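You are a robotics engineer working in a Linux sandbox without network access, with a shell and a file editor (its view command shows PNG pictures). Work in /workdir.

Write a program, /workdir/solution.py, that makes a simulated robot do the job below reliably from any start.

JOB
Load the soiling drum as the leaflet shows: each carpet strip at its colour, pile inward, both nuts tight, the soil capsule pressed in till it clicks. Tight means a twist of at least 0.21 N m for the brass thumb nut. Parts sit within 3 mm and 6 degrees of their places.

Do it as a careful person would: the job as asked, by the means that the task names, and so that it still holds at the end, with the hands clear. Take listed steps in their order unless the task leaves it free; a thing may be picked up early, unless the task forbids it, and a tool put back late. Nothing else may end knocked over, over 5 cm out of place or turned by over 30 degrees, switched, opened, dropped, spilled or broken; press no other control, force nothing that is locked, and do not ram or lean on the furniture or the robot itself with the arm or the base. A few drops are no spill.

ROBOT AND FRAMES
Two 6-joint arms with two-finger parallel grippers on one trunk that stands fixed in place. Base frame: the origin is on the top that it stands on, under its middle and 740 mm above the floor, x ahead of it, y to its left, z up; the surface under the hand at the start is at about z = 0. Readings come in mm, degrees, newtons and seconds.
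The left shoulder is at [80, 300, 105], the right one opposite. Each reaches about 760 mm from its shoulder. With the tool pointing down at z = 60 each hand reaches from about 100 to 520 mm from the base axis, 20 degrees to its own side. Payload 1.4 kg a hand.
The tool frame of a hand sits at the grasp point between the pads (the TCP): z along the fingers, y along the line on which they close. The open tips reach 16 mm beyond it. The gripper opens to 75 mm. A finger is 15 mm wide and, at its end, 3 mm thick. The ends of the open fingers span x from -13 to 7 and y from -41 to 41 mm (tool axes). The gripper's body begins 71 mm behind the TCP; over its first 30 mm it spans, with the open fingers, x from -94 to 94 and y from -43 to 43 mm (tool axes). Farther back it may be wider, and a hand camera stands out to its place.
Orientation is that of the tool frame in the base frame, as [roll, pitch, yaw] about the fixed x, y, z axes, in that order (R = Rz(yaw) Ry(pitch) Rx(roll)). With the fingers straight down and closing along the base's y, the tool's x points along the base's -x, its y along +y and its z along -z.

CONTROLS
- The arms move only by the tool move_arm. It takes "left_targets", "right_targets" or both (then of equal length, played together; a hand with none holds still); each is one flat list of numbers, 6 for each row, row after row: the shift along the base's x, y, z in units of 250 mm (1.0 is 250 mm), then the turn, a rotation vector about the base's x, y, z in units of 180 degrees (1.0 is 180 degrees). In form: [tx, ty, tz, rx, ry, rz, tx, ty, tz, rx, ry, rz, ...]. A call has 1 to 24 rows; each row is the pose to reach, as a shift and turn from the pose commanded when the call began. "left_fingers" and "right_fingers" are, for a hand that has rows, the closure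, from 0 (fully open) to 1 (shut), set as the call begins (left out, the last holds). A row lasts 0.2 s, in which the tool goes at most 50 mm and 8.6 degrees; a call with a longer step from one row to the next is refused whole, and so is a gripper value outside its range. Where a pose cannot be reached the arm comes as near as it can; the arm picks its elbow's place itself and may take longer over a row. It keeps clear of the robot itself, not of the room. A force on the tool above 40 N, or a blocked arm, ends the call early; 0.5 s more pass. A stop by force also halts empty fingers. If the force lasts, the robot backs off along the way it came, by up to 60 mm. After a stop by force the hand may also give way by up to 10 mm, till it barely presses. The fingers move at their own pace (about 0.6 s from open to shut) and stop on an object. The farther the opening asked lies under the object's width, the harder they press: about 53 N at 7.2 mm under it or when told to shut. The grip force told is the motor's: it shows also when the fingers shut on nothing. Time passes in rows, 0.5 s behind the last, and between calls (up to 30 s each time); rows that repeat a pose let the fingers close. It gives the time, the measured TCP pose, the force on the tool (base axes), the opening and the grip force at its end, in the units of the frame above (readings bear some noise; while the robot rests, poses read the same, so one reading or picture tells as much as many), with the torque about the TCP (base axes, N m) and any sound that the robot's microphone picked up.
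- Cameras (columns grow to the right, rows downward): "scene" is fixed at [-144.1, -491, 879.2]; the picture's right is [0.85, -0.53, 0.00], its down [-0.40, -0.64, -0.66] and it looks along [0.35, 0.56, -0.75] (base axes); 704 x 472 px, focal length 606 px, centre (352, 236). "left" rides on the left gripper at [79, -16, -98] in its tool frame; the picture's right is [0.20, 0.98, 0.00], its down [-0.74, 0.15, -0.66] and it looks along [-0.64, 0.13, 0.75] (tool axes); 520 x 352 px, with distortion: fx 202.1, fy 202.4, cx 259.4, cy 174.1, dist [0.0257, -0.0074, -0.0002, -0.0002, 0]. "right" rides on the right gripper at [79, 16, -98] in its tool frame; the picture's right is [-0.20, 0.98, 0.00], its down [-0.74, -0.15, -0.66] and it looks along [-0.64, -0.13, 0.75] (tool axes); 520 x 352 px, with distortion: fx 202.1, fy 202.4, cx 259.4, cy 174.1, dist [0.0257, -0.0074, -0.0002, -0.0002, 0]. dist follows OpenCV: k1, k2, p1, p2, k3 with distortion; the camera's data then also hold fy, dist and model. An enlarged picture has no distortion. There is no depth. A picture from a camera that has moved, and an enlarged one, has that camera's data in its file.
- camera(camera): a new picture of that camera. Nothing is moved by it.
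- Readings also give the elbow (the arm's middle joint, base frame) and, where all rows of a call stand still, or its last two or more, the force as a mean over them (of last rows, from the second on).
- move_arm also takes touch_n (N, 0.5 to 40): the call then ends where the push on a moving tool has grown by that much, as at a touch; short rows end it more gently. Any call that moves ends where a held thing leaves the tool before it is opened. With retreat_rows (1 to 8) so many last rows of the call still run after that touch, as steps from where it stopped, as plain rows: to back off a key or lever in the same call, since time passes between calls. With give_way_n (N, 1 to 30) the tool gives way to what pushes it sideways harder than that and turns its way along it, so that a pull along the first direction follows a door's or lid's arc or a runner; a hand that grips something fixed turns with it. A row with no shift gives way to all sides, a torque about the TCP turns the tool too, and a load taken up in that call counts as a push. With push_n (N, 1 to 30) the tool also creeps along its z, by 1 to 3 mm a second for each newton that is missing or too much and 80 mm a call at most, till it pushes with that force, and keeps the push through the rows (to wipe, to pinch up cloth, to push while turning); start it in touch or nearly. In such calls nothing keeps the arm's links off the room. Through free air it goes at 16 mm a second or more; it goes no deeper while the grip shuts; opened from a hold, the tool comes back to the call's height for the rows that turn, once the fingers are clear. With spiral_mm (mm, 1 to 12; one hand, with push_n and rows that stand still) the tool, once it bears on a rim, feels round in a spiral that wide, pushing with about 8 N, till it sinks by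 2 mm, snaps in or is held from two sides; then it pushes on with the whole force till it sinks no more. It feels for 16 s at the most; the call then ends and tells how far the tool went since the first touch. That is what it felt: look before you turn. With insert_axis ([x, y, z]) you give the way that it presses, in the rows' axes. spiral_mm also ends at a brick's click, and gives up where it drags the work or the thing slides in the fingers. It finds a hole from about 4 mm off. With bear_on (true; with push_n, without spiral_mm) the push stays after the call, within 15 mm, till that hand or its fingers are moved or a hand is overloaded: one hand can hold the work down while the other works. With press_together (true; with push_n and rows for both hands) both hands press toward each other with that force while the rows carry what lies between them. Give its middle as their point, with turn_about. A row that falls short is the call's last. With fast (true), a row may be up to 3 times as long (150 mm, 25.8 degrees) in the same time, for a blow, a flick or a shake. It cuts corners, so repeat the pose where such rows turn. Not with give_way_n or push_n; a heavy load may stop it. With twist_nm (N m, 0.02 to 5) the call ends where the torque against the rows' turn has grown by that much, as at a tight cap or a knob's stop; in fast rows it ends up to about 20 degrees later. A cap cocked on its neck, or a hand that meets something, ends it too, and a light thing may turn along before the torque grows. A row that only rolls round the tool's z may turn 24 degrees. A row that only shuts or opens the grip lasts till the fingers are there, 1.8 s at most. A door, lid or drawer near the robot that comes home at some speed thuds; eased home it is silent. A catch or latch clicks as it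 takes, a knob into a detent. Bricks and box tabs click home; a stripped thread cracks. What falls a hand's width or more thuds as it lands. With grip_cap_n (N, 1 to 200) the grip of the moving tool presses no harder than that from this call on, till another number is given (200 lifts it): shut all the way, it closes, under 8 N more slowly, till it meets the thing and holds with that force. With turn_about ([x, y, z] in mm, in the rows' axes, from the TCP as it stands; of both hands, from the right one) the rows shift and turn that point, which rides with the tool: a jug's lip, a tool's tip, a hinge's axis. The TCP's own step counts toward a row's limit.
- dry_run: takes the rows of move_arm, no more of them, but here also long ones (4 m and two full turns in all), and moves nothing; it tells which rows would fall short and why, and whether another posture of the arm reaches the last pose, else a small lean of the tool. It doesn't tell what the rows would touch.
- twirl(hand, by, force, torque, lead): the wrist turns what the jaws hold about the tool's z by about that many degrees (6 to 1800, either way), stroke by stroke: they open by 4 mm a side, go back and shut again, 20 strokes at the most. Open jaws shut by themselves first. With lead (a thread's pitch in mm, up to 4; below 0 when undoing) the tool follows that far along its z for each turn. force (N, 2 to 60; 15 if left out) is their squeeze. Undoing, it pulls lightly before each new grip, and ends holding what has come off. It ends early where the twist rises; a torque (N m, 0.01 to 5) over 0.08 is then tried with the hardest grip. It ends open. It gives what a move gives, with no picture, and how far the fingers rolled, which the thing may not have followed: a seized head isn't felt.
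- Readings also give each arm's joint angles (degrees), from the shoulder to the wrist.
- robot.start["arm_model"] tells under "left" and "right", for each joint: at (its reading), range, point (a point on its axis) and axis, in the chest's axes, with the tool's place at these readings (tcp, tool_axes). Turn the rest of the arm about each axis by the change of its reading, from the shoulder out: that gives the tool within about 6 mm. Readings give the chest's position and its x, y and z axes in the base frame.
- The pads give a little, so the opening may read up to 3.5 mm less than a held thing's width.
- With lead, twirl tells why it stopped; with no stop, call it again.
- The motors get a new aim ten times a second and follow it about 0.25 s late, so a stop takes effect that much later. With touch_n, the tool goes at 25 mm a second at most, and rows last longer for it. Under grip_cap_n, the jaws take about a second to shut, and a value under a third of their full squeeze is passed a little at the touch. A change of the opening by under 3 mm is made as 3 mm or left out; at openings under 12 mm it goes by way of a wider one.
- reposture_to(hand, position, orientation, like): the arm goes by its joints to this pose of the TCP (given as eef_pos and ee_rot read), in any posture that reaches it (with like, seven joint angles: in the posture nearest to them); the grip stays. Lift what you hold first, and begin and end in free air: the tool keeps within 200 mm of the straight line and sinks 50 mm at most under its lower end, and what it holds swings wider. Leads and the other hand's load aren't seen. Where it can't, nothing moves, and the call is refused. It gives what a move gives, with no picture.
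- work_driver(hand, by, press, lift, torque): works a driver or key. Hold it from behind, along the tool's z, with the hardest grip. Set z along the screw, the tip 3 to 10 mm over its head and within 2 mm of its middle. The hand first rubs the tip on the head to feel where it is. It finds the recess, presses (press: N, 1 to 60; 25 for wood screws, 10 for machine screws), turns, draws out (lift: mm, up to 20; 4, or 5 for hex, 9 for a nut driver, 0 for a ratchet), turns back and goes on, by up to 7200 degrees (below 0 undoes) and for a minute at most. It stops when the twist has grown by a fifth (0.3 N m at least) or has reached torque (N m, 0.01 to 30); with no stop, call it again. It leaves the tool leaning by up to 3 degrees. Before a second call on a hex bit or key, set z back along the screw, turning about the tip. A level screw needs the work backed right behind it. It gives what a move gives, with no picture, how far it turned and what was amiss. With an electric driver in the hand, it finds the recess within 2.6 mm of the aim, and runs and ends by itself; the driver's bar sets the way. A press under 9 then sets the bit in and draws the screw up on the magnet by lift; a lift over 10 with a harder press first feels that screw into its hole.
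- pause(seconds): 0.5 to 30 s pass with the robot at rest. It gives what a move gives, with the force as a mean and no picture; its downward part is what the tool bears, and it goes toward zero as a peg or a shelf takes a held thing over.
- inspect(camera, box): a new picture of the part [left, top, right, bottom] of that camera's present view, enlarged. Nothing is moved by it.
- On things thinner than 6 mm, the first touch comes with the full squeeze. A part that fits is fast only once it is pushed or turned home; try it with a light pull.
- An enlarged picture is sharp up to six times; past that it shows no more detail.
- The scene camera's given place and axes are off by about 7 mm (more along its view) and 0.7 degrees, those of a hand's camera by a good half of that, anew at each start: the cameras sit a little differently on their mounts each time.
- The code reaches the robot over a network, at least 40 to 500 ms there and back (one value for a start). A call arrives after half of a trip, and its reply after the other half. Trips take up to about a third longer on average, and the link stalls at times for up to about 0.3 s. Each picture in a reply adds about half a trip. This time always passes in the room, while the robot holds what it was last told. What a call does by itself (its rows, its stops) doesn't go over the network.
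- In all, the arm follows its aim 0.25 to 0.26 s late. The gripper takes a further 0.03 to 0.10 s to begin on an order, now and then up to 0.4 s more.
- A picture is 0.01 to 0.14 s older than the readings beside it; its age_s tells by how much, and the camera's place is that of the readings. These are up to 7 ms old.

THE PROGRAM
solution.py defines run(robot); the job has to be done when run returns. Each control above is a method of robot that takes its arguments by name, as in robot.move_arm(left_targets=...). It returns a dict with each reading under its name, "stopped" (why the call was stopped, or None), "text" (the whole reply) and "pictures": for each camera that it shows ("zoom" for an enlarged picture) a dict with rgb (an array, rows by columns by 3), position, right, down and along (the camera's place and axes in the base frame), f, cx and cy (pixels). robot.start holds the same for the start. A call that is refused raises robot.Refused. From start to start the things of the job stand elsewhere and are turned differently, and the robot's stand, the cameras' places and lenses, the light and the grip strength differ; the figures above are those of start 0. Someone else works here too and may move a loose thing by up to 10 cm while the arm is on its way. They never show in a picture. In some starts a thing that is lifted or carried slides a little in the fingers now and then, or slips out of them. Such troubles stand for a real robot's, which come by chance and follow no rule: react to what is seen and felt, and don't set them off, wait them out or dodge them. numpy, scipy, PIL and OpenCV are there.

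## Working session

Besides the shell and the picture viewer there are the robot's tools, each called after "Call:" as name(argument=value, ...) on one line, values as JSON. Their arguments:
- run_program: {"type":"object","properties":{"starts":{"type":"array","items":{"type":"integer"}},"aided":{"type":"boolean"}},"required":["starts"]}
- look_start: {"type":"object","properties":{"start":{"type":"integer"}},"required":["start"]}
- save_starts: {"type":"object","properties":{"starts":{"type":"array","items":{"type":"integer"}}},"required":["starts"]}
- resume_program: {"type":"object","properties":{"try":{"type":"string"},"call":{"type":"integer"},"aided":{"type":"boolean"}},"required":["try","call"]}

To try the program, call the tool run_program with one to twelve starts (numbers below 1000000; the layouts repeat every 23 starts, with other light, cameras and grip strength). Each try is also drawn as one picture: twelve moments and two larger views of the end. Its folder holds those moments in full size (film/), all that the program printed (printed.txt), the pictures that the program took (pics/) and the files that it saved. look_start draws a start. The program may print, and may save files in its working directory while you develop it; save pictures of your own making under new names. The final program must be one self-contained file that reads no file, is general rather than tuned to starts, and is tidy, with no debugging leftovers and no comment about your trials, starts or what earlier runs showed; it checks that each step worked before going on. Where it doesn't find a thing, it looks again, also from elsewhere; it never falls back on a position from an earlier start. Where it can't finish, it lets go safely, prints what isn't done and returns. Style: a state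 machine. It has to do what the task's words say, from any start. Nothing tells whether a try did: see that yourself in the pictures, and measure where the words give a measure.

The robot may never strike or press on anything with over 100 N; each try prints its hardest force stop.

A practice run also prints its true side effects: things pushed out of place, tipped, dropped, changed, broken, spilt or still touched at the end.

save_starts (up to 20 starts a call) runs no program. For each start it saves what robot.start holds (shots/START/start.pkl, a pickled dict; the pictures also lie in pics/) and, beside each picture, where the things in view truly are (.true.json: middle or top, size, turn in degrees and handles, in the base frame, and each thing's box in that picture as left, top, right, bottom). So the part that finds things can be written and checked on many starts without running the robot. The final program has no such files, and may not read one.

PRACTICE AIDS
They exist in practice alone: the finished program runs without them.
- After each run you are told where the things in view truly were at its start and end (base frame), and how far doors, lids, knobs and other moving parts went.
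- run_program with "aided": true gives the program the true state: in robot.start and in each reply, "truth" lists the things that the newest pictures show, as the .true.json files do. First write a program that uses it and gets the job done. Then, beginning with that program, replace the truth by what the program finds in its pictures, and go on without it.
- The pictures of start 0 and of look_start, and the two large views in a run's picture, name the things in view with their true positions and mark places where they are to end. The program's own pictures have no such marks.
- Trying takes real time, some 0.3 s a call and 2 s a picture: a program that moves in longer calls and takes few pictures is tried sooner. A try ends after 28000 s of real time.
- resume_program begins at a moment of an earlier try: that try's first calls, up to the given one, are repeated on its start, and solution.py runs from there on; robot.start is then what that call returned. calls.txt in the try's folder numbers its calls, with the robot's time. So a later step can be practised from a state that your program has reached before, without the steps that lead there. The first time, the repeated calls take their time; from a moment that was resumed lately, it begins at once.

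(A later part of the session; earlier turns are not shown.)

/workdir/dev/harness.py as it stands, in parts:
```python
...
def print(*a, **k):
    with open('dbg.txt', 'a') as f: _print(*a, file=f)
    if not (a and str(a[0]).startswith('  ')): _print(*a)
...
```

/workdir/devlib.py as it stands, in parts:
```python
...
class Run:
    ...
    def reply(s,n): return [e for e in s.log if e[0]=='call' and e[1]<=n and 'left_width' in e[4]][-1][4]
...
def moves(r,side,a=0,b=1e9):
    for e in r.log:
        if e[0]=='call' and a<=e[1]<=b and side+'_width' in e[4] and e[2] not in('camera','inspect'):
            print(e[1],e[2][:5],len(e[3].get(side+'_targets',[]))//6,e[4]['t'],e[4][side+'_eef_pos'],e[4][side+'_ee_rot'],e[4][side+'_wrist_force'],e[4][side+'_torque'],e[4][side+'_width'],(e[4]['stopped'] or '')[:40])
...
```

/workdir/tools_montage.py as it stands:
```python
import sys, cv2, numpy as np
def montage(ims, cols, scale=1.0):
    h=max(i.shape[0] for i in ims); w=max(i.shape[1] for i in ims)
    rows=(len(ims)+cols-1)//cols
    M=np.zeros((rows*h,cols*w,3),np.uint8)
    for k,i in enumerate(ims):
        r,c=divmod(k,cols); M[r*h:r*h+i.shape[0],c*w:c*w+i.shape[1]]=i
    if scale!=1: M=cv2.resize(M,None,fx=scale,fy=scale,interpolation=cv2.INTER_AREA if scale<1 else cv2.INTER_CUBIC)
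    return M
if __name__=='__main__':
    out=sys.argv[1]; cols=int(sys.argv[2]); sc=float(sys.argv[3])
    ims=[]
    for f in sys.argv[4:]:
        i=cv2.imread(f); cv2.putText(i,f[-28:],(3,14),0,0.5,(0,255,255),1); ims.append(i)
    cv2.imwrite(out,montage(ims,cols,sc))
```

Call:
run_program(starts=[115,116,117,118,119,120,121,122,123,124,130,133])

```text
start 115: the program ran to its end; ended at 918 s after 621 calls; force stops 0; side effects: none; picture: runs/035_start115/film.png
truly, at the start (base frame, mm): cream carpet strip middle [312.0, 285.0, 48.0], turned -90.0 degrees; red carpet strip middle [312.0, 375.0, 48.0], turned -90.0 degrees; cream carpet strip middle [358.0, 285.0, 48.0], turned -90.0 degrees; red carpet strip middle [358.0, 375.0, 48.0], turned -90.0 degrees; cream carpet strip middle [404.0, 285.0, 48.0], turned -90.0 degrees; red carpet strip middle [404.0, 375.0, 48.0], turned -90.0 degrees; studded tumbler middle [182.0, -219.0, 19.0], turned -75.0 degrees; orange seal ring middle [385.0, 550.0, 8.0], turned -78.0 degrees; clear drum lid middle [365.0, -140.0, 17.0], turned -90.0 degrees; brass thumb nut middle [187.0, -66.0, 10.0], turned -84.0 degrees; brass thumb nut middle [127.0, -92.0, 10.0], turned -62.0 degrees; soil capsule middle [240.0, 440.0, 34.0], turned -90.0 degrees; leaflet middle [557.0, 214.0, 133.0], turned -91.0 degrees; notebook middle [575.0, -370.0, 7.0], turned -86.0 degrees; soiling drum middle [295.0, 110.0, 61.0], turned -90.0 degrees
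truly, at the end (base frame, mm): cream carpet strip middle [269.0, 66.0, 49.0], turned 150.0 degrees; red carpet strip middle [244.0, 110.0, 49.0], turned 90.0 degrees; cream carpet strip middle [269.0, 154.0, 49.0], turned 30.0 degrees; red carpet strip middle [321.0, 66.0, 49.0], turned -150.0 degrees; cream carpet strip middle [346.0, 110.0, 49.0], turned -90.0 degrees; red carpet strip middle [320.0, 154.0, 49.0], turned -30.0 degrees; studded tumbler middle [294.0, 112.0, 25.0], turned -92.0 degrees; orange seal ring middle [296.0, 110.0, 86.0], turned -152.0 degrees; clear drum lid middle [296.0, 110.0, 111.0], turned -90.0 degrees; brass thumb nut middle [295.0, 23.0, 112.0], turned -55.0 degrees; brass thumb nut middle [295.0, 197.0, 112.0], turned -73.0 degrees; soil capsule middle [296.0, 110.0, 118.0], turned -167.0 degrees; soiling drum middle [295.0, 110.0, 61.0], turned -90.0 degrees; leaflet middle [557.0, 214.0, 133.0], turned -91.0 degrees; notebook middle [575.0, -370.0, 7.0], turned -86.0 degrees
lid, pick: it is no longer where it was
real 1435 s cpu 29 s calls 621 robot 918 s

start 116: the program ran to its end; ended at 1033 s after 629 calls; force stops 0; side effects: none; picture: runs/035_start116/film.png
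truly, at the start (base frame, mm): cream carpet strip middle [312.0, 285.0, 48.0], turned -90.0 degrees; red carpet strip middle [312.0, 375.0, 48.0], turned -90.0 degrees; cream carpet strip middle [358.0, 285.0, 48.0], turned -90.0 degrees; red carpet strip middle [358.0, 375.0, 48.0], turned -90.0 degrees; cream carpet strip middle [404.0, 285.0, 48.0], turned -90.0 degrees; red carpet strip middle [404.0, 375.0, 48.0], turned -90.0 degrees; studded tumbler middle [125.0, -109.0, 19.0], turned -118.0 degrees; orange seal ring middle [383.0, 538.0, 8.0], turned -92.0 degrees; clear drum lid middle [374.0, -139.0, 17.0], turned -91.0 degrees; brass thumb nut middle [138.0, 39.0, 10.0], turned -102.0 degrees; brass thumb nut middle [239.0, -129.0, 10.0], turned -107.0 degrees; soil capsule middle [240.0, 440.0, 34.0], turned -90.0 degrees; notebook middle [575.0, -370.0, 7.0], turned -86.0 degrees; soiling drum middle [295.0, 110.0, 61.0], turned -90.0 degrees; leaflet middle [588.0, 110.0, 133.0], turned -90.0 degrees
truly, at the end (base frame, mm): cream carpet strip middle [269.0, 66.0, 49.0], turned 150.0 degrees; red carpet strip middle [244.0, 111.0, 49.0], turned 90.0 degrees; cream carpet strip middle [269.0, 154.0, 49.0], turned 30.0 degrees; red carpet strip middle [321.0, 66.0, 49.0], turned -150.0 degrees; cream carpet strip middle [346.0, 110.0, 49.0], turned -90.0 degrees; red carpet strip middle [320.0, 154.0, 49.0], turned -30.0 degrees; studded tumbler middle [295.0, 111.0, 25.0], turned -92.0 degrees; orange seal ring middle [295.0, 110.0, 86.0], turned -165.0 degrees; clear drum lid middle [295.0, 109.0, 111.0], turned -90.0 degrees; brass thumb nut middle [295.0, 197.0, 112.0], turned -118.0 degrees; brass thumb nut middle [295.0, 23.0, 112.0],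 turned -109.0 degrees; soil capsule middle [295.0, 109.0, 118.0], turned -170.0 degrees; soiling drum middle [295.0, 110.0, 61.0], turned -90.0 degrees; notebook middle [575.0, -370.0, 7.0], turned -86.0 degrees; leaflet middle [588.0, 110.0, 133.0], turned -90.0 degrees
thumb nut 2, pick: the fingers met something
real 1606 s cpu 29 s calls 629 robot 1033 s

start 117: the program ran to its end; ended at 1112 s after 600 calls; force stops 0; side effects: none; picture: runs/035_start117/film.png
truly, at the start (base frame, mm): cream carpet strip middle [312.0, 285.0, 48.0], turned -90.0 degrees; red carpet strip middle [312.0, 375.0, 48.0], turned -90.0 degrees; cream carpet strip middle [358.0, 285.0, 48.0], turned -90.0 degrees; red carpet strip middle [358.0, 375.0, 48.0], turned -90.0 degrees; cream carpet strip middle [404.0, 285.0, 48.0], turned -90.0 degrees; red carpet strip middle [404.0, 375.0, 48.0], turned -90.0 degrees; studded tumbler middle [121.0, -130.0, 19.0], turned -123.0 degrees; orange seal ring middle [265.0, 565.0, 8.0], turned -104.0 degrees; clear drum lid middle [367.0, -151.0, 17.0], turned -89.0 degrees; brass thumb nut middle [157.0, 48.0, 10.0], turned -60.0 degrees; brass thumb nut middle [207.0, -136.0, 10.0], turned -109.0 degrees; soil capsule middle [240.0, 440.0, 34.0], turned -90.0 degrees; notebook middle [575.0, -370.0, 7.0], turned -86.0 degrees; soiling drum middle [295.0, 110.0, 61.0], turned -90.0 degrees; leaflet middle [585.0, 111.0, 133.0], turned -90.0 degrees
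truly, at the end (base frame, mm): cream carpet strip middle [269.0, 66.0, 49.0], turned 150.0 degrees; red carpet strip middle [244.0, 111.0, 49.0], turned 90.0 degrees; cream carpet strip middle [269.0, 154.0, 49.0], turned 30.0 degrees; red carpet strip middle [320.0, 66.0, 49.0], turned -150.0 degrees; cream carpet strip middle [346.0, 110.0, 49.0], turned -90.0 degrees; red carpet strip middle [320.0, 155.0, 49.0], turned -30.0 degrees; studded tumbler middle [294.0, 111.0, 25.0], turned -91.0 degrees; orange seal ring middle [296.0, 110.0, 86.0], turned 168.0 degrees; clear drum lid middle [296.0, 110.0, 111.0], turned -90.0 degrees; brass thumb nut middle [295.0, 23.0, 112.0], turned -4.0 degrees; brass thumb nut middle [295.0, 197.0, 112.0], turned -136.0 degrees; soil capsule middle [296.0, 110.0, 119.0], turned -168.0 degrees; soiling drum middle [295.0, 110.0, 61.0], turned -90.0 degrees; notebook middle [575.0, -370.0, 7.0], turned -86.0 degrees; leaflet middle [585.0, 111.0, 133.0], turned -90.0 degrees
real 1644 s cpu 25 s calls 600 robot 1112 s

start 118: the program ran to its end; ended at 1098 s after 703 calls; force stops 0; side effects: none; picture: runs/035_start118/film.png
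truly, at the start (base frame, mm): cream carpet strip middle [312.0, 285.0, 48.0], turned -90.0 degrees; red carpet strip middle [312.0, 375.0, 48.0], turned -90.0 degrees; cream carpet strip middle [358.0, 285.0, 48.0], turned -90.0 degrees; red carpet strip middle [358.0, 375.0, 48.0], turned -90.0 degrees; cream carpet strip middle [404.0, 285.0, 48.0], turned -90.0 degrees; red carpet strip middle [404.0, 375.0, 48.0], turned -90.0 degrees; studded tumbler middle [190.0, -215.0, 19.0], turned -87.0 degrees; orange seal ring middle [408.0, 562.0, 8.0], turned -112.0 degrees; clear drum lid middle [369.0, -165.0, 17.0], turned -92.0 degrees; brass thumb nut middle [117.0, -29.0, 10.0], turned -75.0 degrees; brass thumb nut middle [168.0, -89.0, 10.0], turned -63.0 degrees; soil capsule middle [240.0, 440.0, 34.0], turned -90.0 degrees; leaflet middle [558.0, 179.0, 133.0], turned -83.0 degrees; notebook middle [575.0, -370.0, 7.0], turned -86.0 degrees; soiling drum middle [295.0, 110.0, 61.0], turned -90.0 degrees
truly, at the end (base frame, mm): cream carpet strip middle [269.0, 66.0, 49.0], turned 150.0 degrees; red carpet strip middle [244.0, 110.0, 49.0], turned 90.0 degrees; cream carpet strip middle [269.0, 154.0, 49.0], turned 30.0 degrees; red carpet strip middle [321.0, 66.0, 49.0], turned -150.0 degrees; cream carpet strip middle [347.0, 110.0, 49.0], turned -90.0 degrees; red carpet strip middle [321.0, 154.0, 49.0], turned -30.0 degrees; studded tumbler middle [294.0, 112.0, 25.0], turned -96.0 degrees; orange seal ring middle [295.0, 111.0, 86.0], turned 175.0 degrees; clear drum lid middle [295.0, 109.0, 111.0], turned -90.0 degrees; brass thumb nut middle [295.0, 197.0, 112.0], turned -83.0 degrees; brass thumb nut middle [295.0, 23.0, 112.0], turned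 3.0 degrees; soil capsule middle [295.0, 109.0, 118.0], turned -173.0 degrees; soiling drum middle [295.0, 110.0, 61.0], turned -90.0 degrees; leaflet middle [561.0, 177.0, 133.0], turned -84.0 degrees; notebook middle [575.0, -370.0, 7.0], turned -86.0 degrees
tumbler, pick: it is no longer where it was
tumbler, pick: it is no longer where it was
thumb nut 2, pick: it is no longer where it was
thumb nut 2, pick: the fingers met something
real 1787 s cpu 31 s calls 703 robot 1098 s

start 119: the program ran to its end; ended at 318 s after 182 calls; force stops 0; side effects: none; picture: runs/035_start119/film.png
truly, at the start (base frame, mm): cream carpet strip middle [312.0, 285.0, 48.0], turned -90.0 degrees; red carpet strip middle [312.0, 375.0, 48.0], turned -90.0 degrees; cream carpet strip middle [358.0, 285.0, 48.0], turned -90.0 degrees; red carpet strip middle [358.0, 375.0, 48.0], turned -90.0 degrees; cream carpet strip middle [404.0, 285.0, 48.0], turned -90.0 degrees; red carpet strip middle [404.0, 375.0, 48.0], turned -90.0 degrees; studded tumbler middle [141.0, -91.0, 19.0], turned -87.0 degrees; orange seal ring middle [399.0, 551.0, 8.0], turned -97.0 degrees; clear drum lid middle [369.0, -157.0, 17.0], turned -88.0 degrees; brass thumb nut middle [209.0, -22.0, 10.0], turned -74.0 degrees; brass thumb nut middle [204.0, -114.0, 10.0], turned -95.0 degrees; soil capsule middle [240.0, 440.0, 34.0], turned -90.0 degrees; notebook middle [575.0, -370.0, 7.0], turned -86.0 degrees; soiling drum middle [295.0, 110.0, 61.0], turned -90.0 degrees; leaflet middle [588.0, 110.0, 133.0], turned -90.0 degrees
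truly, at the end (base frame, mm): cream carpet strip middle [269.0, 66.0, 49.0], turned 151.0 degrees; red carpet strip middle [312.0, 375.0, 48.0], turned -90.0 degrees; cream carpet strip middle [269.0, 154.0, 49.0], turned 30.0 degrees; red carpet strip middle [358.0, 375.0, 48.0], turned -90.0 degrees; cream carpet strip middle [346.0, 110.0, 49.0], turned -90.0 degrees; red carpet strip middle [432.0, 258.0, 25.0], turned 9.0 degrees; studded tumbler middle [141.0, -91.0, 19.0], turned -87.0 degrees; orange seal ring middle [399.0, 551.0, 8.0], turned -97.0 degrees; clear drum lid middle [369.0, -157.0, 17.0], turned -88.0 degrees; brass thumb nut middle [209.0, -22.0, 10.0], turned -74.0 degrees; brass thumb nut middle [204.0, -114.0, 10.0], turned -95.0 degrees; soil capsule middle [240.0, 440.0, 34.0], turned -90.0 degrees; soiling drum middle [295.0, 110.0, 61.0], turned -90.0 degrees; notebook middle [575.0, -370.0, 7.0], turned -86.0 degrees; leaflet middle [588.0, 110.0, 133.0], turned -90.0 degrees
red strip 1, place: the left arm was stopped on its way
red strip 1, check: it is not in its place
red strip 1, find: it is not in the rack
red strip 1, check: it is not in its place
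red strip 1, find: it is not in the rack
red strip 1, check: it is not in its place
red strip 1, find: it is not in the rack
Not done: red strip 1, red strip 2, red strip 3, tumbler, seal ring, lid, thumb nut 1, thumb nut 2, soil capsule
real 370 s cpu 10 s calls 182 robot 317 s

start 120: the program ran to its end; ended at 932 s after 641 calls; force stops 0; side effects: none; picture: runs/035_start120/film.png
truly, at the start (base frame, mm): cream carpet strip middle [312.0, 285.0, 48.0], turned -90.0 degrees; red carpet strip middle [312.0, 375.0, 48.0], turned -90.0 degrees; cream carpet strip middle [358.0, 285.0, 48.0], turned -90.0 degrees; red carpet strip middle [358.0, 375.0, 48.0], turned -90.0 degrees; cream carpet strip middle [404.0, 285.0, 48.0], turned -90.0 degrees; red carpet strip middle [404.0, 375.0, 48.0], turned -90.0 degrees; studded tumbler middle [167.0, -215.0, 19.0], turned -61.0 degrees; orange seal ring middle [316.0, 555.0, 8.0], turned -93.0 degrees; clear drum lid middle [365.0, -140.0, 17.0], turned -90.0 degrees; brass thumb nut middle [94.0, 19.0, 10.0], turned -66.0 degrees; brass thumb nut middle [234.0, -78.0, 10.0], turned -106.0 degrees; soil capsule middle [240.0, 440.0, 34.0], turned -90.0 degrees; notebook middle [575.0, -370.0, 7.0], turned -86.0 degrees; soiling drum middle [295.0, 110.0, 61.0], turned -90.0 degrees; leaflet middle [586.0, 57.0, 133.0], turned -90.0 degrees
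truly, at the end (base frame, mm): cream carpet strip middle [269.0, 66.0, 49.0], turned 150.0 degrees; red carpet strip middle [244.0, 110.0, 49.0], turned 90.0 degrees; cream carpet strip middle [269.0, 154.0, 49.0], turned 30.0 degrees; red carpet strip middle [320.0, 66.0, 49.0], turned -150.0 degrees; cream carpet strip middle [346.0, 111.0, 49.0], turned -90.0 degrees; red carpet strip middle [321.0, 154.0, 49.0], turned -30.0 degrees; studded tumbler middle [295.0, 109.0, 25.0], turned 31.0 degrees; orange seal ring middle [296.0, 109.0, 86.0], turned -172.0 degrees; clear drum lid middle [296.0, 109.0, 111.0], turned -90.0 degrees; brass thumb nut middle [295.0, 197.0, 112.0], turned 6.0 degrees; brass thumb nut middle [295.0, 23.0, 112.0], turned -81.0 degrees; soil capsule middle [296.0, 109.0, 119.0], turned -169.0 degrees; soiling drum middle [295.0, 110.0, 61.0], turned -90.0 degrees; notebook middle [575.0, -370.0, 7.0], turned -86.0 degrees
real 1448 s cpu 28 s calls 641 robot 932 s

start 121: the program ran to its end; ended at 951 s after 612 calls; force stops 0; side effects: none; picture: runs/035_start121/film.png
truly, at the start (base frame, mm): cream carpet strip middle [312.0, 285.0, 48.0], turned -90.0 degrees; red carpet strip middle [312.0, 375.0, 48.0], turned -90.0 degrees; cream carpet strip middle [358.0, 285.0, 48.0], turned -90.0 degrees; red carpet strip middle [358.0, 375.0, 48.0], turned -90.0 degrees; cream carpet strip middle [404.0, 285.0, 48.0], turned -90.0 degrees; red carpet strip middle [404.0, 375.0, 48.0], turned -90.0 degrees; studded tumbler middle [136.0, -100.0, 19.0], turned -82.0 degrees; orange seal ring middle [489.0, 519.0, 8.0], turned -70.0 degrees; clear drum lid middle [375.0, -132.0, 17.0], turned -88.0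 degrees; brass thumb nut middle [104.0, 48.0, 10.0], turned -102.0 degrees; brass thumb nut middle [230.0, -39.0, 10.0], turned -104.0 degrees; soil capsule middle [240.0, 440.0, 34.0], turned -90.0 degrees; notebook middle [575.0, -370.0, 7.0], turned -86.0 degrees; soiling drum middle [295.0, 110.0, 61.0], turned -90.0 degrees; leaflet middle [588.0, 110.0, 133.0], turned -90.0 degrees
truly, at the end (base frame, mm): cream carpet strip middle [269.0, 66.0, 49.0], turned 150.0 degrees; red carpet strip middle [244.0, 110.0, 49.0], turned 90.0 degrees; cream carpet strip middle [269.0, 154.0, 49.0], turned 30.0 degrees; red carpet strip middle [321.0, 66.0, 49.0], turned -150.0 degrees; cream carpet strip middle [346.0, 110.0, 49.0], turned -90.0 degrees; red carpet strip middle [321.0, 154.0, 49.0], turned -30.0 degrees; studded tumbler middle [295.0, 109.0, 25.0], turned 28.0 degrees; orange seal ring middle [295.0, 110.0, 86.0], turned -133.0 degrees; clear drum lid middle [296.0, 110.0, 111.0], turned -90.0 degrees; brass thumb nut middle [295.0, 197.0, 112.0], turned -174.0 degrees; brass thumb nut middle [295.0, 23.0, 112.0], turned -83.0 degrees; soil capsule middle [296.0, 110.0, 118.0], turned -169.0 degrees; soiling drum middle [295.0, 110.0, 61.0], turned -90.0 degrees; notebook middle [575.0, -370.0, 7.0], turned -86.0 degrees
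real 1458 s cpu 25 s calls 612 robot 950 s

start 122: the program ran to its end; ended at 915 s after 619 calls; force stops 0; side effects: none; picture: runs/035_start122/film.png
truly, at the start (base frame, mm): cream carpet strip middle [312.0, 285.0, 48.0], turned -90.0 degrees; red carpet strip middle [312.0, 375.0, 48.0], turned -90.0 degrees; cream carpet strip middle [358.0, 285.0, 48.0], turned -90.0 degrees; red carpet strip middle [358.0, 375.0, 48.0], turned -90.0 degrees; cream carpet strip middle [404.0, 285.0, 48.0], turned -90.0 degrees; red carpet strip middle [404.0, 375.0, 48.0], turned -90.0 degrees; studded tumbler middle [208.0, -232.0, 19.0], turned -100.0 degrees; orange seal ring middle [371.0, 531.0, 8.0], turned -96.0 degrees; clear drum lid middle [366.0, -153.0, 17.0], turned -89.0 degrees; brass thumb nut middle [156.0, -22.0, 10.0], turned -83.0 degrees; brass thumb nut middle [114.0, -83.0, 10.0], turned -89.0 degrees; leaflet middle [554.0, 201.0, 133.0], turned -83.0 degrees; notebook middle [575.0, -370.0, 7.0], turned -86.0 degrees; soiling drum middle [295.0, 110.0, 61.0], turned -90.0 degrees
truly, at the end (base frame, mm): cream carpet strip middle [269.0, 66.0, 49.0], turned 150.0 degrees; red carpet strip middle [244.0, 110.0, 49.0], turned 90.0 degrees; cream carpet strip middle [269.0, 154.0, 49.0], turned 30.0 degrees; red carpet strip middle [321.0, 66.0, 49.0], turned -150.0 degrees; cream carpet strip middle [346.0, 110.0, 49.0], turned -90.0 degrees; red carpet strip middle [321.0, 154.0, 49.0], turned -30.0 degrees; studded tumbler middle [294.0, 110.0, 25.0], turned -93.0 degrees; orange seal ring middle [296.0, 111.0, 86.0], turned -169.0 degrees; clear drum lid middle [296.0, 109.0, 111.0], turned -90.0 degrees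; brass thumb nut middle [295.0, 23.0, 112.0], turned -50.0 degrees; brass thumb nut middle [295.0, 197.0, 112.0], turned -105.0 degrees; soil capsule middle [296.0, 109.0, 118.0], turned -166.0 degrees; soiling drum middle [295.0, 110.0, 61.0], turned -90.0 degrees; leaflet middle [554.0, 201.0, 133.0], turned -83.0 degrees; notebook middle [575.0, -370.0, 7.0], turned -86.0 degrees
real 1442 s cpu 29 s calls 619 robot 915 s

start 123: the program ran to its end; ended at 1028 s after 689 calls; force stops 0; side effects: none; picture: runs/035_start123/film.png
truly, at the start (base frame, mm): cream carpet strip middle [312.0, 285.0, 48.0], turned -90.0 degrees; red carpet strip middle [312.0, 375.0, 48.0], turned -90.0 degrees; cream carpet strip middle [358.0, 285.0, 48.0], turned -90.0 degrees; red carpet strip middle [358.0, 375.0, 48.0], turned -90.0 degrees; cream carpet strip middle [404.0, 285.0, 48.0], turned -90.0 degrees; red carpet strip middle [404.0, 375.0, 48.0], turned -90.0 degrees; studded tumbler middle [129.0, -173.0, 19.0], turned -121.0 degrees; orange seal ring middle [281.0, 562.0, 8.0], turned -90.0 degrees; clear drum lid middle [371.0, -161.0, 17.0], turned -93.0 degrees; brass thumb nut middle [203.0, -82.0, 10.0], turned -66.0 degrees; brass thumb nut middle [114.0, -51.0, 10.0], turned -65.0 degrees; soil capsule middle [240.0, 440.0, 34.0], turned -90.0 degrees; notebook middle [575.0, -370.0, 7.0], turned -86.0 degrees; soiling drum middle [295.0, 110.0, 61.0], turned -90.0 degrees; leaflet middle [588.0, 110.0, 133.0], turned -90.0 degrees
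truly, at the end (base frame, mm): cream carpet strip middle [269.0, 66.0, 49.0], turned 150.0 degrees; red carpet strip middle [244.0, 110.0, 49.0], turned 90.0 degrees; cream carpet strip middle [269.0, 154.0, 49.0], turned 30.0 degrees; red carpet strip middle [321.0, 65.0, 49.0], turned -150.0 degrees; cream carpet strip middle [346.0, 110.0, 49.0], turned -90.0 degrees; red carpet strip middle [320.0, 154.0, 49.0], turned -30.0 degrees; studded tumbler middle [295.0, 111.0, 25.0], turned -92.0 degrees; orange seal ring middle [294.0, 110.0, 86.0], turned -176.0 degrees; clear drum lid middle [295.0, 109.0, 111.0], turned -90.0 degrees; brass thumb nut middle [295.0, 23.0, 112.0], turned -36.0 degrees; brass thumb nut middle [295.0, 197.0, 112.0], turned -74.0 degrees; soil capsule middle [295.0, 109.0, 118.0], turned -167.0 degrees; soiling drum middle [295.0, 110.0, 61.0], turned -90.0 degrees; notebook middle [575.0, -370.0, 7.0], turned -86.0 degrees; leaflet middle [588.0, 110.0, 133.0], turned -90.0 degrees
cream strip 3, place: it sticks in its slot
lid, pick: it is no longer where it was
real 1634 s cpu 35 s calls 689 robot 1028 s

start 124: the program ran to its end; ended at 1055 s after 633 calls; force stops 0; side effects: none; picture: runs/035_start124/film.png
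truly, at the start (base frame, mm): cream carpet strip middle [312.0, 285.0, 48.0], turned -90.0 degrees; red carpet strip middle [312.0, 375.0, 48.0], turned -90.0 degrees; cream carpet strip middle [358.0, 285.0, 48.0], turned -90.0 degrees; red carpet strip middle [358.0, 375.0, 48.0], turned -90.0 degrees; cream carpet strip middle [404.0, 285.0, 48.0], turned -90.0 degrees; red carpet strip middle [404.0, 375.0, 48.0], turned -90.0 degrees; studded tumbler middle [84.0, -112.0, 19.0], turned -71.0 degrees; orange seal ring middle [386.0, 530.0, 8.0], turned -91.0 degrees; clear drum lid middle [369.0, -138.0, 17.0], turned -93.0 degrees; brass thumb nut middle [140.0, 25.0, 10.0], turned -106.0 degrees; brass thumb nut middle [121.0, -41.0, 10.0], turned -110.0 degrees; soil capsule middle [240.0, 440.0, 34.0], turned -90.0 degrees; notebook middle [575.0, -370.0, 7.0], turned -86.0 degrees; soiling drum middle [295.0, 110.0, 61.0], turned -90.0 degrees; leaflet middle [588.0, 110.0, 133.0], turned -90.0 degrees
truly, at the end (base frame, mm): cream carpet strip middle [270.0, 66.0, 49.0], turned 150.0 degrees; red carpet strip middle [244.0, 111.0, 49.0], turned 90.0 degrees; cream carpet strip middle [270.0, 155.0, 49.0], turned 30.0 degrees; red carpet strip middle [321.0, 66.0, 49.0], turned -150.0 degrees; cream carpet strip middle [346.0, 110.0, 49.0], turned -90.0 degrees; red carpet strip middle [321.0, 154.0, 49.0], turned -30.0 degrees; studded tumbler middle [295.0, 109.0, 25.0], turned 28.0 degrees; orange seal ring middle [296.0, 110.0, 86.0], turned -163.0 degrees; clear drum lid middle [294.0, 110.0, 111.0], turned -90.0 degrees; brass thumb nut middle [295.0, 23.0, 112.0], turned -66.0 degrees; brass thumb nut middle [295.0, 197.0, 112.0], turned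 -122.0 degrees; soil capsule middle [294.0, 110.0, 118.0], turned -174.0 degrees; soiling drum middle [295.0, 110.0, 61.0], turned -90.0 degrees; notebook middle [575.0, -370.0, 7.0], turned -86.0 degrees; leaflet middle [588.0, 110.0, 133.0], turned -90.0 degrees
real 1623 s cpu 26 s calls 633 robot 1055 s

start 130: the program ran to its end; ended at 1027 s after 927 calls; force stops 0; side effects: none; picture: runs/035_start130/film.png
truly, at the start (base frame, mm): cream carpet strip middle [312.0, 285.0, 48.0], turned -90.0 degrees; red carpet strip middle [312.0, 375.0, 48.0], turned -90.0 degrees; cream carpet strip middle [358.0, 285.0, 48.0], turned -90.0 degrees; red carpet strip middle [358.0, 375.0, 48.0], turned -90.0 degrees; cream carpet strip middle [404.0, 285.0, 48.0], turned -90.0 degrees; red carpet strip middle [404.0, 375.0, 48.0], turned -90.0 degrees; studded tumbler middle [138.0, -210.0, 19.0], turned -88.0 degrees; orange seal ring middle [393.0, 552.0, 8.0], turned -96.0 degrees; clear drum lid middle [375.0, -149.0, 17.0], turned -92.0 degrees; brass thumb nut middle [129.0, -18.0, 10.0], turned -54.0 degrees; brass thumb nut middle [232.0, -174.0, 10.0], turned -112.0 degrees; soil capsule middle [240.0, 440.0, 34.0], turned -90.0 degrees; notebook middle [575.0, -370.0, 7.0], turned -86.0 degrees; soiling drum middle [295.0, 110.0, 61.0], turned -90.0 degrees; leaflet middle [591.0, 135.0, 133.0], turned -90.0 degrees
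truly, at the end (base frame, mm): cream carpet strip middle [270.0, 66.0, 49.0], turned 150.0 degrees; red carpet strip middle [244.0, 111.0, 49.0], turned 90.0 degrees; cream carpet strip middle [269.0, 154.0, 49.0], turned 30.0 degrees; red carpet strip middle [321.0, 66.0, 49.0], turned -150.0 degrees; cream carpet strip middle [346.0, 110.0, 49.0], turned -90.0 degrees; red carpet strip middle [321.0, 154.0, 49.0], turned -30.0 degrees; studded tumbler middle [294.0, 110.0, 25.0], turned -92.0 degrees; orange seal ring middle [296.0, 111.0, 86.0], turned -169.0 degrees; clear drum lid middle [294.0, 110.0, 111.0], turned -90.0 degrees; brass thumb nut middle [295.0, 197.0, 112.0], turned -73.0 degrees; brass thumb nut middle [295.0, 23.0, 118.0], turned -61.0 degrees; soil capsule middle [240.0, 440.0, 34.0], turned -90.0 degrees; soiling drum middle [295.0, 110.0, 61.0], turned -90.0 degrees; notebook middle [575.0, -370.0, 7.0], turned -86.0 degrees; leaflet middle [591.0, 135.0, 133.0], turned -90.0 degrees
thumb nut 2, check: it is not in its place
thumb nut 2, pick: it is no longer where it was
thumb nut 2, find: it is not found
thumb nut 2, find: it is not found
thumb nut 2, find: it is not found
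thumb nut 2, find: it is not found
thumb nut 2, find: it is not found
Not done: thumb nut 2, soil capsule
real 1649 s cpu 42 s calls 927 robot 1027 s

start 133: the program ran to its end; ended at 979 s after 643 calls; force stops 0; side effects: none; picture: runs/035_start133/film.png
truly, at the start (base frame, mm): cream carpet strip middle [312.0, 285.0, 48.0], turned -90.0 degrees; red carpet strip middle [312.0, 375.0, 48.0], turned -90.0 degrees; cream carpet strip middle [358.0, 285.0, 48.0], turned -90.0 degrees; red carpet strip middle [358.0, 375.0, 48.0], turned -90.0 degrees; cream carpet strip middle [404.0, 285.0, 48.0], turned -90.0 degrees; red carpet strip middle [404.0, 375.0, 48.0], turned -90.0 degrees; studded tumbler middle [112.0, -163.0, 19.0], turned -83.0 degrees; orange seal ring middle [380.0, 523.0, 8.0], turned -96.0 degrees; clear drum lid middle [374.0, -133.0, 17.0], turned -89.0 degrees; brass thumb nut middle [93.0, 34.0, 10.0], turned -75.0 degrees; brass thumb nut middle [203.0, -28.0, 10.0], turned -123.0 degrees; soil capsule middle [240.0, 440.0, 34.0], turned -90.0 degrees; notebook middle [575.0, -370.0, 7.0], turned -86.0 degrees; soiling drum middle [295.0, 110.0, 61.0], turned -90.0 degrees; leaflet middle [588.0, 110.0, 133.0], turned -90.0 degrees
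truly, at the end (base frame, mm): cream carpet strip middle [269.0, 66.0, 49.0], turned 150.0 degrees; red carpet strip middle [244.0, 110.0, 49.0], turned 90.0 degrees; cream carpet strip middle [269.0, 154.0, 49.0], turned 30.0 degrees; red carpet strip middle [321.0, 66.0, 49.0], turned -150.0 degrees; cream carpet strip middle [346.0, 111.0, 49.0], turned -90.0 degrees; red carpet strip middle [320.0, 154.0, 49.0], turned -30.0 degrees; studded tumbler middle [295.0, 109.0, 25.0], turned 29.0 degrees; orange seal ring middle [295.0, 109.0, 86.0], turned -167.0 degrees; clear drum lid middle [295.0, 109.0, 111.0], turned -90.0 degrees; brass thumb nut middle [295.0, 23.0, 112.0], turned -86.0 degrees; brass thumb nut middle [295.0, 197.0, 112.0], turned -169.0 degrees; soil capsule middle [295.0, 109.0, 118.0], turned -169.0 degrees; soiling drum middle [295.0, 110.0, 61.0], turned -90.0 degrees; notebook middle [575.0, -370.0, 7.0], turned -86.0 degrees; leaflet middle [588.0, 110.0, 133.0], turned -90.0 degrees
real 1530 s cpu 27 s calls 643 robot 979 s
```

View /workdir/runs/035_start119/film.png

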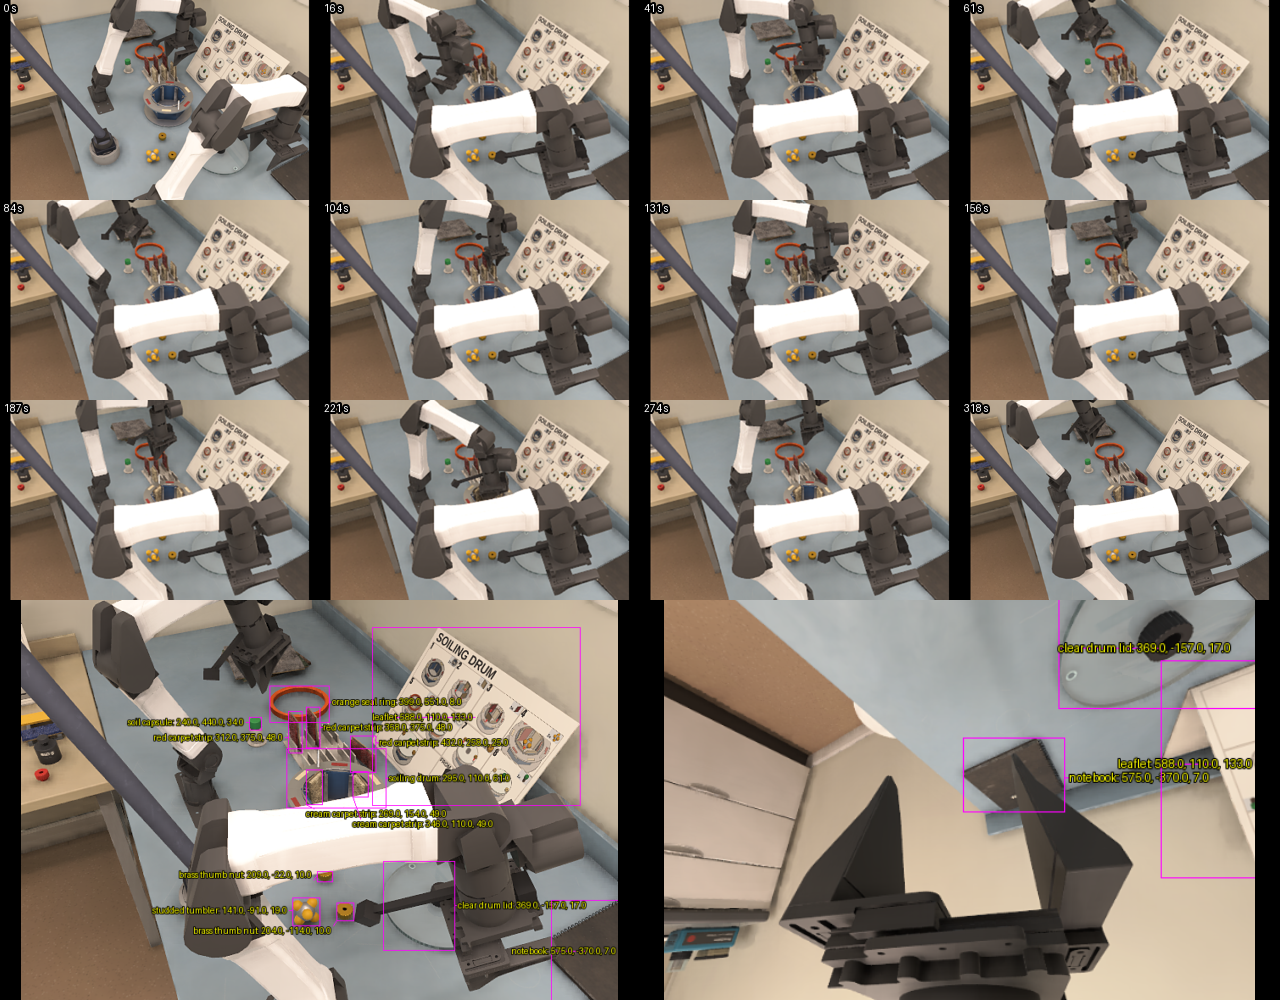

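```bash
cd /workdir && grep -n "red strip 1" -A14 runs/035_start119/dbg.txt | cut -c1-400 | head -60; tail -n +125 runs/035_start119/calls.txt | head -30 | cut -c1-250
```

```text
63:  [125 228s] == find red strip 1
64-  [128 233s] strip [-1.48 -0.03 -0.04  0.17  1.39 -0.04] 1.0 red
65:  [128 233s] == pick red strip 1
66:  [135 246s] take red strip 1 9.8 [-0.22  0.63 -0.72  0.09 -0.13  0.02]
67:  [136 248s] == place red strip 1
68-   [138] stopped: stopped in row 7 (left hand): the held thing left the tool; the commanded pose is now the measured one
69-   [138] heard: thud
70-   [138] stopped in row 7 (left hand): the held thing left the tool; the commanded pose is now the measured one
71:red strip 1, place: the left arm was stopped on its way
72:  [138 252s] == recover red strip 1
73:  [141 257s] == check red strip 1
74-  [144 261s] drum left [ 0.9   0.31 -0.16  0.   -0.08  0.1 ] 157 0.93 0.22
75-  [145 261s] check [ 0.97  0.1  -1.01  0.02 -0.    0.22] 0.3888888888888889 None
76:red strip 1, check: it is not in its place
77:  [146 264s] == mend red strip 1
78:  [146 264s] == find red strip 1
79-  [149 268s] strip [ 0.  0.  0.  0.  0. -0.] 0.0 None
80-  [151 271s] strip [ 0.  0.  0.  0. -0.  0.] 0.0 None
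81-  [153 274s] strip [ 6.95 -5.35 -0.   -0.04 -0.31 -1.07] 0.10714285714285714 None
82:red strip 1, find: it is not in the rack
83:  [153 274s] == recover red strip 1
84:  [155 277s] == check red strip 1
85-  [158 282s] drum left [ 0.42 -0.14 -0.07 -0.03 -0.04 -0.  ] 154 0.93 0.23
86-  [159 282s] check [ 0.75 -0.   -3.3   0.01 -0.    0.16] 0.3888888888888889 None
87:red strip 1, check: it is not in its place
88:  [160 284s] == mend red strip 1
89:  [160 284s] == find red strip 1
90-  [163 288s] strip [0. 0. 0. 0. 0. 0.] 0.0 None
91-  [165 291s] strip [ 0.  0.  0. -0. -0. -0.] 0.0 None
92-  [167 294s] strip [ 7.43 -4.52 -0.   -0.02 -0.34 -1.19] 0.10714285714285714 None
93:red strip 1, find: it is not in the rack
94:  [167 294s] == recover red strip 1
95:  [169 297s] == check red strip 1
96-  [172 302s] drum left [ 0.84  0.27 -0.22  0.03 -0.08 -0.01] 154 0.93 0.25
97-  [173 302s] check [ 0.71 -0.   -3.08  0.01 -0.    0.12] 0.3333333333333333 None
98:red strip 1, check: it is not in its place
99:  [174 304s] == mend red strip 1
100:  [174 304s] == find red strip 1
101-  [177 309s] strip [ 0.  0.  0.  0. -0.  0.] 0.0 None
102-  [179 311s] strip [ 0.  0.  0. -0. -0. -0.] 0.0 None
103-  [181 314s] strip [ 6.93 -4.35 -0.   -0.   -0.32 -1.02] 0.10714285714285714 None
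104:red strip 1, find: it is not in the rack
105:  [181 314s] == stop red strip 1
106:Not done: red strip 1, red strip 2, red strip 3, tumbler, seal ring, lid, thumb nut 1, thumb nut 2, soil capsule
107-real 370 s cpu 10 s calls 182 robot 317 s
125 227.5 s move_arm
126 230.6 s move_arm
127 232.7 s move_arm
128 233.0 s inspect
129 236.9 s move_arm
130 238.4 s move_arm
131 239.7 s move_arm
132 241.6 s move_arm
133 242.9 s move_arm
134 244.2 s move_arm
135 246.2 s move_arm
136 247.9 s move_arm
137 249.7 s move_arm
138 252.3 s move_arm
139 253.7 s pause
140 255.6 s move_arm
141 257.1 s move_arm
142 259.3 s move_arm
143 261.4 s move_arm
144 261.8 s inspect
145 262.4 s inspect
146 263.9 s move_arm
147 266.4 s move_arm
148 268.3 s move_arm
149 268.7 s inspect
150 270.7 s move_arm
151 271.2 s inspect
152 273.9 s move_arm
153 274.3 s inspect
154 275.8 s pause
```

```bash
cd /workdir && cat devlib.py | head -80; python3 - <<'E'
from devlib import *
r=Run('035_start119')
moves(r,'left',133,142)
print(r.reply(138)['text'][:1500])
E
```

```text
import glob, pickle, sys, os
def source(parts=None):
    return '\n\n'.join(open(f).read() for f in sorted(glob.glob('/workdir/src/[0-9]*.py')))
exec(compile(source(),'core','exec'),globals())
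np.set_printoptions(precision=2,suppress=True,linewidth=170)
from tools_montage import montage
def save(path,rgb): cv2.imwrite(path,np.ascontiguousarray(np.clip(rgb,0,255).astype(np.uint8)[...,::-1]))
def draw(view,outline=None,sc=2,col=(0,255,0),im=None,gain=1,pts=None):
    if im is None: im=cv2.resize(np.clip(view.image*gain,0,255).astype(np.uint8),None,fx=sc,fy=sc,interpolation=cv2.INTER_CUBIC)
    P=outline[:,:3] if outline is not None else pts
    if P is not None:
      for u in view.project(P):
        if np.abs(u).max()<2000: cv2.circle(im,tuple(np.round(((u+.5)*sc-.5)*16).astype(int)),14,col,-1,cv2.LINE_AA,4)
    return im
def show(view,shape,T,**k): return draw(view,placed(T,shape(apply(inv(T),view.eye))),**k)
class Run:
    def __init__(s,name):
        s.dir=glob.glob('/workdir/runs/'+name+'*')[0]; s.log=pickle.load(open(s.dir+'/log.pkl','rb'))
        s.meta={e[1]:e for e in s.log if e[0]=='view'}
        files=sorted(f for f in glob.glob(s.dir+'/pics/*.png') if not os.path.basename(f).startswith('000'))
        ns=[e[1] for e in s.log if e[0]=='call' and e[2] in('camera','inspect')]
        s.files=dict(zip(ns[::-1],files[::-1]))
    def rgb(s,n): return cv2.imread(s.files[n])[...,::-1]
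    def view(s,n):
        v=s._view(n); v.n=n; return v
    def _view(s,n):
        e=s.meta[n]; return View(dict(e[3],rgb=s.rgb(n)),e[2])
    def reply(s,n): return [e for e in s.log if e[0]=='call' and e[1]<=n and 'left_width' in e[4]][-1][4]
def dbg(*a): print(*a)
def P6(T): return np.r_[T[:3, 3], turn_of(T)]
def label(im,t):
    im=np.ascontiguousarray(im); cv2.putText(im,str(t),(3,14),0,0.5,(255,255,0),1); return im
def ov(r,n,k=0):
    f=sorted(glob.glob(r.dir+'/ov_%04d*'%n))
    return label(cv2.imread(f[k])[...,::-1] if f else r.rgb(n),n)
def sheet(ims,cols=2,size=(520,352),path='v/a.png'):
    ims=[cv2.resize(np.ascontiguousarray(np.clip(i,0,255).astype(np.uint8)),size) for i in ims]
    while len(ims)%cols: ims.append(np.zeros_like(ims[0]))
    save(path,np.vstack([np.hstack(ims[i:i+cols]) for i in range(0,len(ims),cols)]))
def moves(r,side,a=0,b=1e9):
    for e in r.log:
        if e[0]=='call' and a<=e[1]<=b and side+'_width' in e[4] and e[2] not in('camera','inspect'):
            print(e[1],e[2][:5],len(e[3].get(side+'_targets',[]))//6,e[4]['t'],e[4][side+'_eef_pos'],e[4][side+'_ee_rot'],e[4][side+'_wrist_force'],e[4][side+'_torque'],e[4][side+'_width'],(e[4]['stopped'] or '')[:40])
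def fitdims(vs,mk,p0,T,reach=(4,2,1,.6,.4),spread=(10,10,.1,.3,.3,30),each=True,prior=.05):
    """each view gets its own xy shift; dims are shared"""
    p=np.array(p0,float); n=len(p); Ts=[T]*len(vs) if not isinstance(T,list) else list(T)
    for r in reach:
        for it in range(2):
            D=[]
            for i,v in enumerate(vs):
                f=Fit([(v,mk(p))],Ts[i],spread,(r,),contrast=5); Ts[i]=f.T
                eye=apply(inv(f.T),v.eye)
                D.append((eye,)+v.edges(placed(f.T,mk(p)(eye)),max(1.5,r*v.scale(f.T[:3,3])),5)+(f.share,))
            def res(q):
                return np.concatenate([((v.project(apply(Ts[i]@at(*q[n+2*i:n+2*i+2]),mk(q[:n])(d[0])[d[2],:3]))-d[3][d[2]])*d[4][d[2]]).sum(1) for i,(v,d) in enumerate(zip(vs,D))]+[(q[:n]-p0)*prior])
            q=least_squares(res,np.r_[p,np.zeros(2*len(vs))],loss='cauchy',f_scale=1).x; p=q[:n]; Ts=[Ts[i]@at(*q[n+2*i:n+2*i+2]) for i in range(len(vs))]
    print(p,[round(d[5],2) for d in D]); [print('   ',P6(t)) for t in Ts]
    return [show(v,mk(p),t,sc=1) for v,t in zip(vs,Ts)]
def fits(r,n): return [e for e in r.log if e[0]=='fit' and n in e[2]]
133 move_ 2 242.9 [404.9, 376.2, 90.0] [178.9, 19.1, 89.5] [0.9, 0.2, 0.8] [0.01, -0.01, -0.03] 32.4 
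134 move_ 2 244.2 [404.9, 376.2, 90.0] [178.9, 19.1, 89.5] [1.4, 0.1, 0.0] [0.0, 0.01, -0.02] 32.4 
135 move_ 5 246.2 [405.0, 375.8, 90.8] [179.0, 18.9, 89.5] [-0.9, 0.3, 0.0] [0.01, 0.02, -0.01] 9.8 
136 move_ 4 247.9 [406.1, 375.7, 135.0] [178.9, 18.8, 89.5] [-1.5, -0.9, -0.5] [0.02, 0.02, -0.01] 9.6 
137 move_ 4 249.7 [406.7, 375.9, 178.1] [171.4, 16.7, 87.2] [-0.9, -0.7, -1.6] [0.01, -0.07, 0.01] 9.6 
138 move_ 12 252.3 [381.4, 277.6, 218.2] [173.0, 17.7, 113.7] [0.3, 0.1, 0.9] [-0.02, 0.0, -0.02] 0.0 stopped in row 7 (left hand): the held t
139 pause 0 253.7 [381.4, 277.6, 218.3] [173.0, 17.7, 113.7] [0.3, 0.5, 0.6] [0.01, 0.03, -0.01] 0.0 
140 move_ 5 255.6 [381.4, 277.6, 218.2] [173.0, 17.8, 113.7] [1.2, 0.0, -0.3] [0.01, 0.01, 0.04] 8.0 
141 move_ 3 257.1 [381.4, 277.4, 248.8] [170.2, 18.9, 112.7] [-1.7, -0.1, -0.6] [-0.02, -0.04, -0.06] 8.0 
142 move_ 6 259.3 [317.1, 157.3, 141.7] [-176.2, 14.6, 149.8] [-0.1, -1.3, 0.7] [0.0, -0.05, 0.03] 8.0 
t: 252.3
left_eef_pos: [381.4, 277.6, 218.2]
left_ee_rot: [173.0, 17.7, 113.7]
left_wrist_force: [0.3, 0.1, 0.9]
left_torque: [-0.02, 0.0, -0.02]
left_width: 0.0
left_gripper_force: 39.7
left_joint angles: [4.4, 5.8, 0.0, 76.4, 83.0, 77.9, -59.2]
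left_elbow: [107.1, 296.1, 367.8]
right_eef_pos: [240.7, -355.6, 201.8]
right_ee_rot: [178.2, 21.4, 162.6]
right_wrist_force: [-1.1, 0.7, -0.3]
right_torque: [-0.02, -0.01, -0.01]
right_width: 74.8
right_gripper_force: 0.0
right_joint angles: [-18.8, -24.8, 0.0, 106.0, 77.4, 87.7, -1.3]
right_elbow: [-26.0, -271.0, 345.0]
left joints allow a turn about the tool's z of: [50.0, -190.0]
chest position: [-0.1, 0.1, 104.9]
chest axes: [[1.0, 0.0, 0.0], [0.0, 1.0, 0.0], [0.0, 0.0, 1.0]]
heard: thud
stopped in row 7 (left hand): the held thing left the tool; the commanded pose is now the measured one
```

```bash
cd /workdir && grep -n "== find thumb nut 2" -A32 runs/035_start130/dbg.txt | grep -v "stopped\|every row\|would fall\|stops so far" | cut -c1-200 | head -40; cat runs/035_start*/dbg.txt | grep -c "left the tool"; grep -l "left the tool" runs/*/dbg.txt
```

```text
256:  [475 699s] == find thumb nut 2
257-  [479 702s] fit thumb nut 2 [ 221.59 -191.66    0.53   -0.08   -0.03    0.96] [-1.21  6.01  0.53] 63 0.68
259-  [480 702s] grasp left False [ 221.   -189.53   22.12] -74.48700620433353 15.999999999999995
260-  [480 702s] == pick thumb nut 2
261-  [484 710s] fit thumb nut 2 [ 220.14 -189.66    1.32    0.01    0.03    0.98] [-1.42  2.02  1.32] 75 0.82
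262-  [486 711s] fit thumb nut 2 [ 219.24 -188.71    2.25    0.2     0.11    0.97] [-0.88  0.97  2.25] 79 0.86
263-  [490 717s] take thumb nut 2 26.9 [ 0.22 -0.81  2.67 -0.24 -0.16  0.  ]
264-  [491 718s] == place thumb nut 2
265-  [494 722s] drum left [ 0.71  0.82 -0.23  0.84  0.04  1.48] 137 0.52 0.23
266-  [495 722s] stud [-1.73  0.36] 0.94
267-  [496 722s] held [-0.48  1.35 -3.32  0.69  0.33  0.  ] 0.74 0.509896783570065 26.9
268-  [500 727s] aim [ 0.22  0.44  0.98 -0.12 -0.1   0.01]
273-  [502 730s] held up [-0.64  1.16  2.08 -0.31 -0.25  0.1 ] [-0.4  0.4  0.4]
274-  [505 733s] aim [ 0.61 -0.28 -1.41  0.2   0.29  0.05]
275-  [506 738s] stirred [ 0.57 -0.43  2.02 -0.26 -0.16  0.  ] [ 0.4 -0.8  1.7]
280-  [510 743s] held [ 0.43 -1.13 -0.67 -0.74 -0.2  -0.  ] 0.75 0.5850801236031974 26.6
281-  [510 743s] now [ -0.53   1.04 114.13   0.07  -0.29  53.55]
282-  [512 746s] == check thumb nut 2
283-  [516 750s] drum left [-0.47 -0.41 -0.12 -0.37  0.12 -0.32] 138 0.44 0.19
284-  [517 750s] nut [ -4.21   0.63 111.4   -0.28   0.76  -0.  ] 0.83
285-thumb nut 2, check: it is not in its place
286-  [517 750s] == mend thumb nut 2
287:  [517 750s] == find thumb nut 2
288-  [521 754s] fit thumb nut 2 [ -26.56 -452.2     0.03    0.01    0.     -0.  ] [ -1.46 -16.51   0.03] 9 0.12
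289-  [522 754s] fit thumb nut 2 [436.85   6.92   0.17  -0.02  -0.04   0.  ] [ 21.2  -21.11   0.17] 15 0.16
290-  [523 754s] fit thumb nut 2 [548.51 -52.89  -0.13   0.01   0.04   0.  ] [-20.67   8.37  -0.13] 15 0.16
291-  [526 756s] fit thumb nut 2 [ 457.11 -133.21    0.06   -0.     -0.     -0.  ] [4.1  3.94 0.06] 18 0.2
292-  [527 756s] fit thumb nut 2 [482.36  62.85   0.02   0.02  -0.05  -0.  ] [15.14 12.68  0.02] 17 0.18
293-  [528 756s] fit thumb nut 2 [554.86 -54.72  -0.07  -0.01   0.01  -0.  ] [-20.39  10.28  -0.07] 21 0.23
294-  [531 758s] fit thumb nut 2 [  68.53 -220.6     0.1     0.01   -0.02   -0.  ] [-2.96  7.79  0.1 ] 13 0.21
295-  [532 758s] fit thumb nut 2 [468.48   7.32   0.03  -0.    -0.02  -0.  ] [ 20.2  -20.27   0.03] 19 0.21
296-  [533 758s] fit thumb nut 2 [554.04 -55.36   0.05  -0.     0.01   0.  ] [-19.47  11.93   0.05] 16 0.17
297-  [536 760s] fit thumb nut 2 [424.97 -84.9   -0.16  -0.01  -0.01  -0.  ] [20.36 -3.58 -0.16] 14 0.15
298-  [537 760s] fit thumb nut 2 [506.41 -78.8    0.23   0.02   0.    -0.  ] [8.57 7.81 0.23] 19 0.21
299-  [540 763s] fit thumb nut 2 [ 341.8  -150.4     0.13   -0.      0.04   -0.  ] [-2.21 -0.09  0.13] 15 0.31
300-  [543 765s] fit thumb nut 2 [392.19 692.03   0.02  -0.    -0.03   0.  ] [  0.1  -11.53   0.02] 15 0.16
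301-  [544 765s] fit thumb nut 2 [241.37 401.45   0.01  -0.01   0.02   0.  ] [-13.27 -16.     0.01] 12 0.13
302-  [545 765s] fit thumb nut 2 [ 556.4  -113.04   -0.      0.      0.     -0.  ] [11.65 17.63 -0.  ] 5 0.05
303-  [548 766s] fit thumb nut 2 [255.85 397.86  -0.    -0.01   0.     0.  ] [  1.64 -19.45  -0.  ] 10 0.11
304-  [549 766s] fit thumb nut 2 [390.04 -86.43   0.01   0.01   0.01   0.  ] [ 17.02 -16.95   0.01] 10 0.14
2
runs/035_start119/dbg.txt
```

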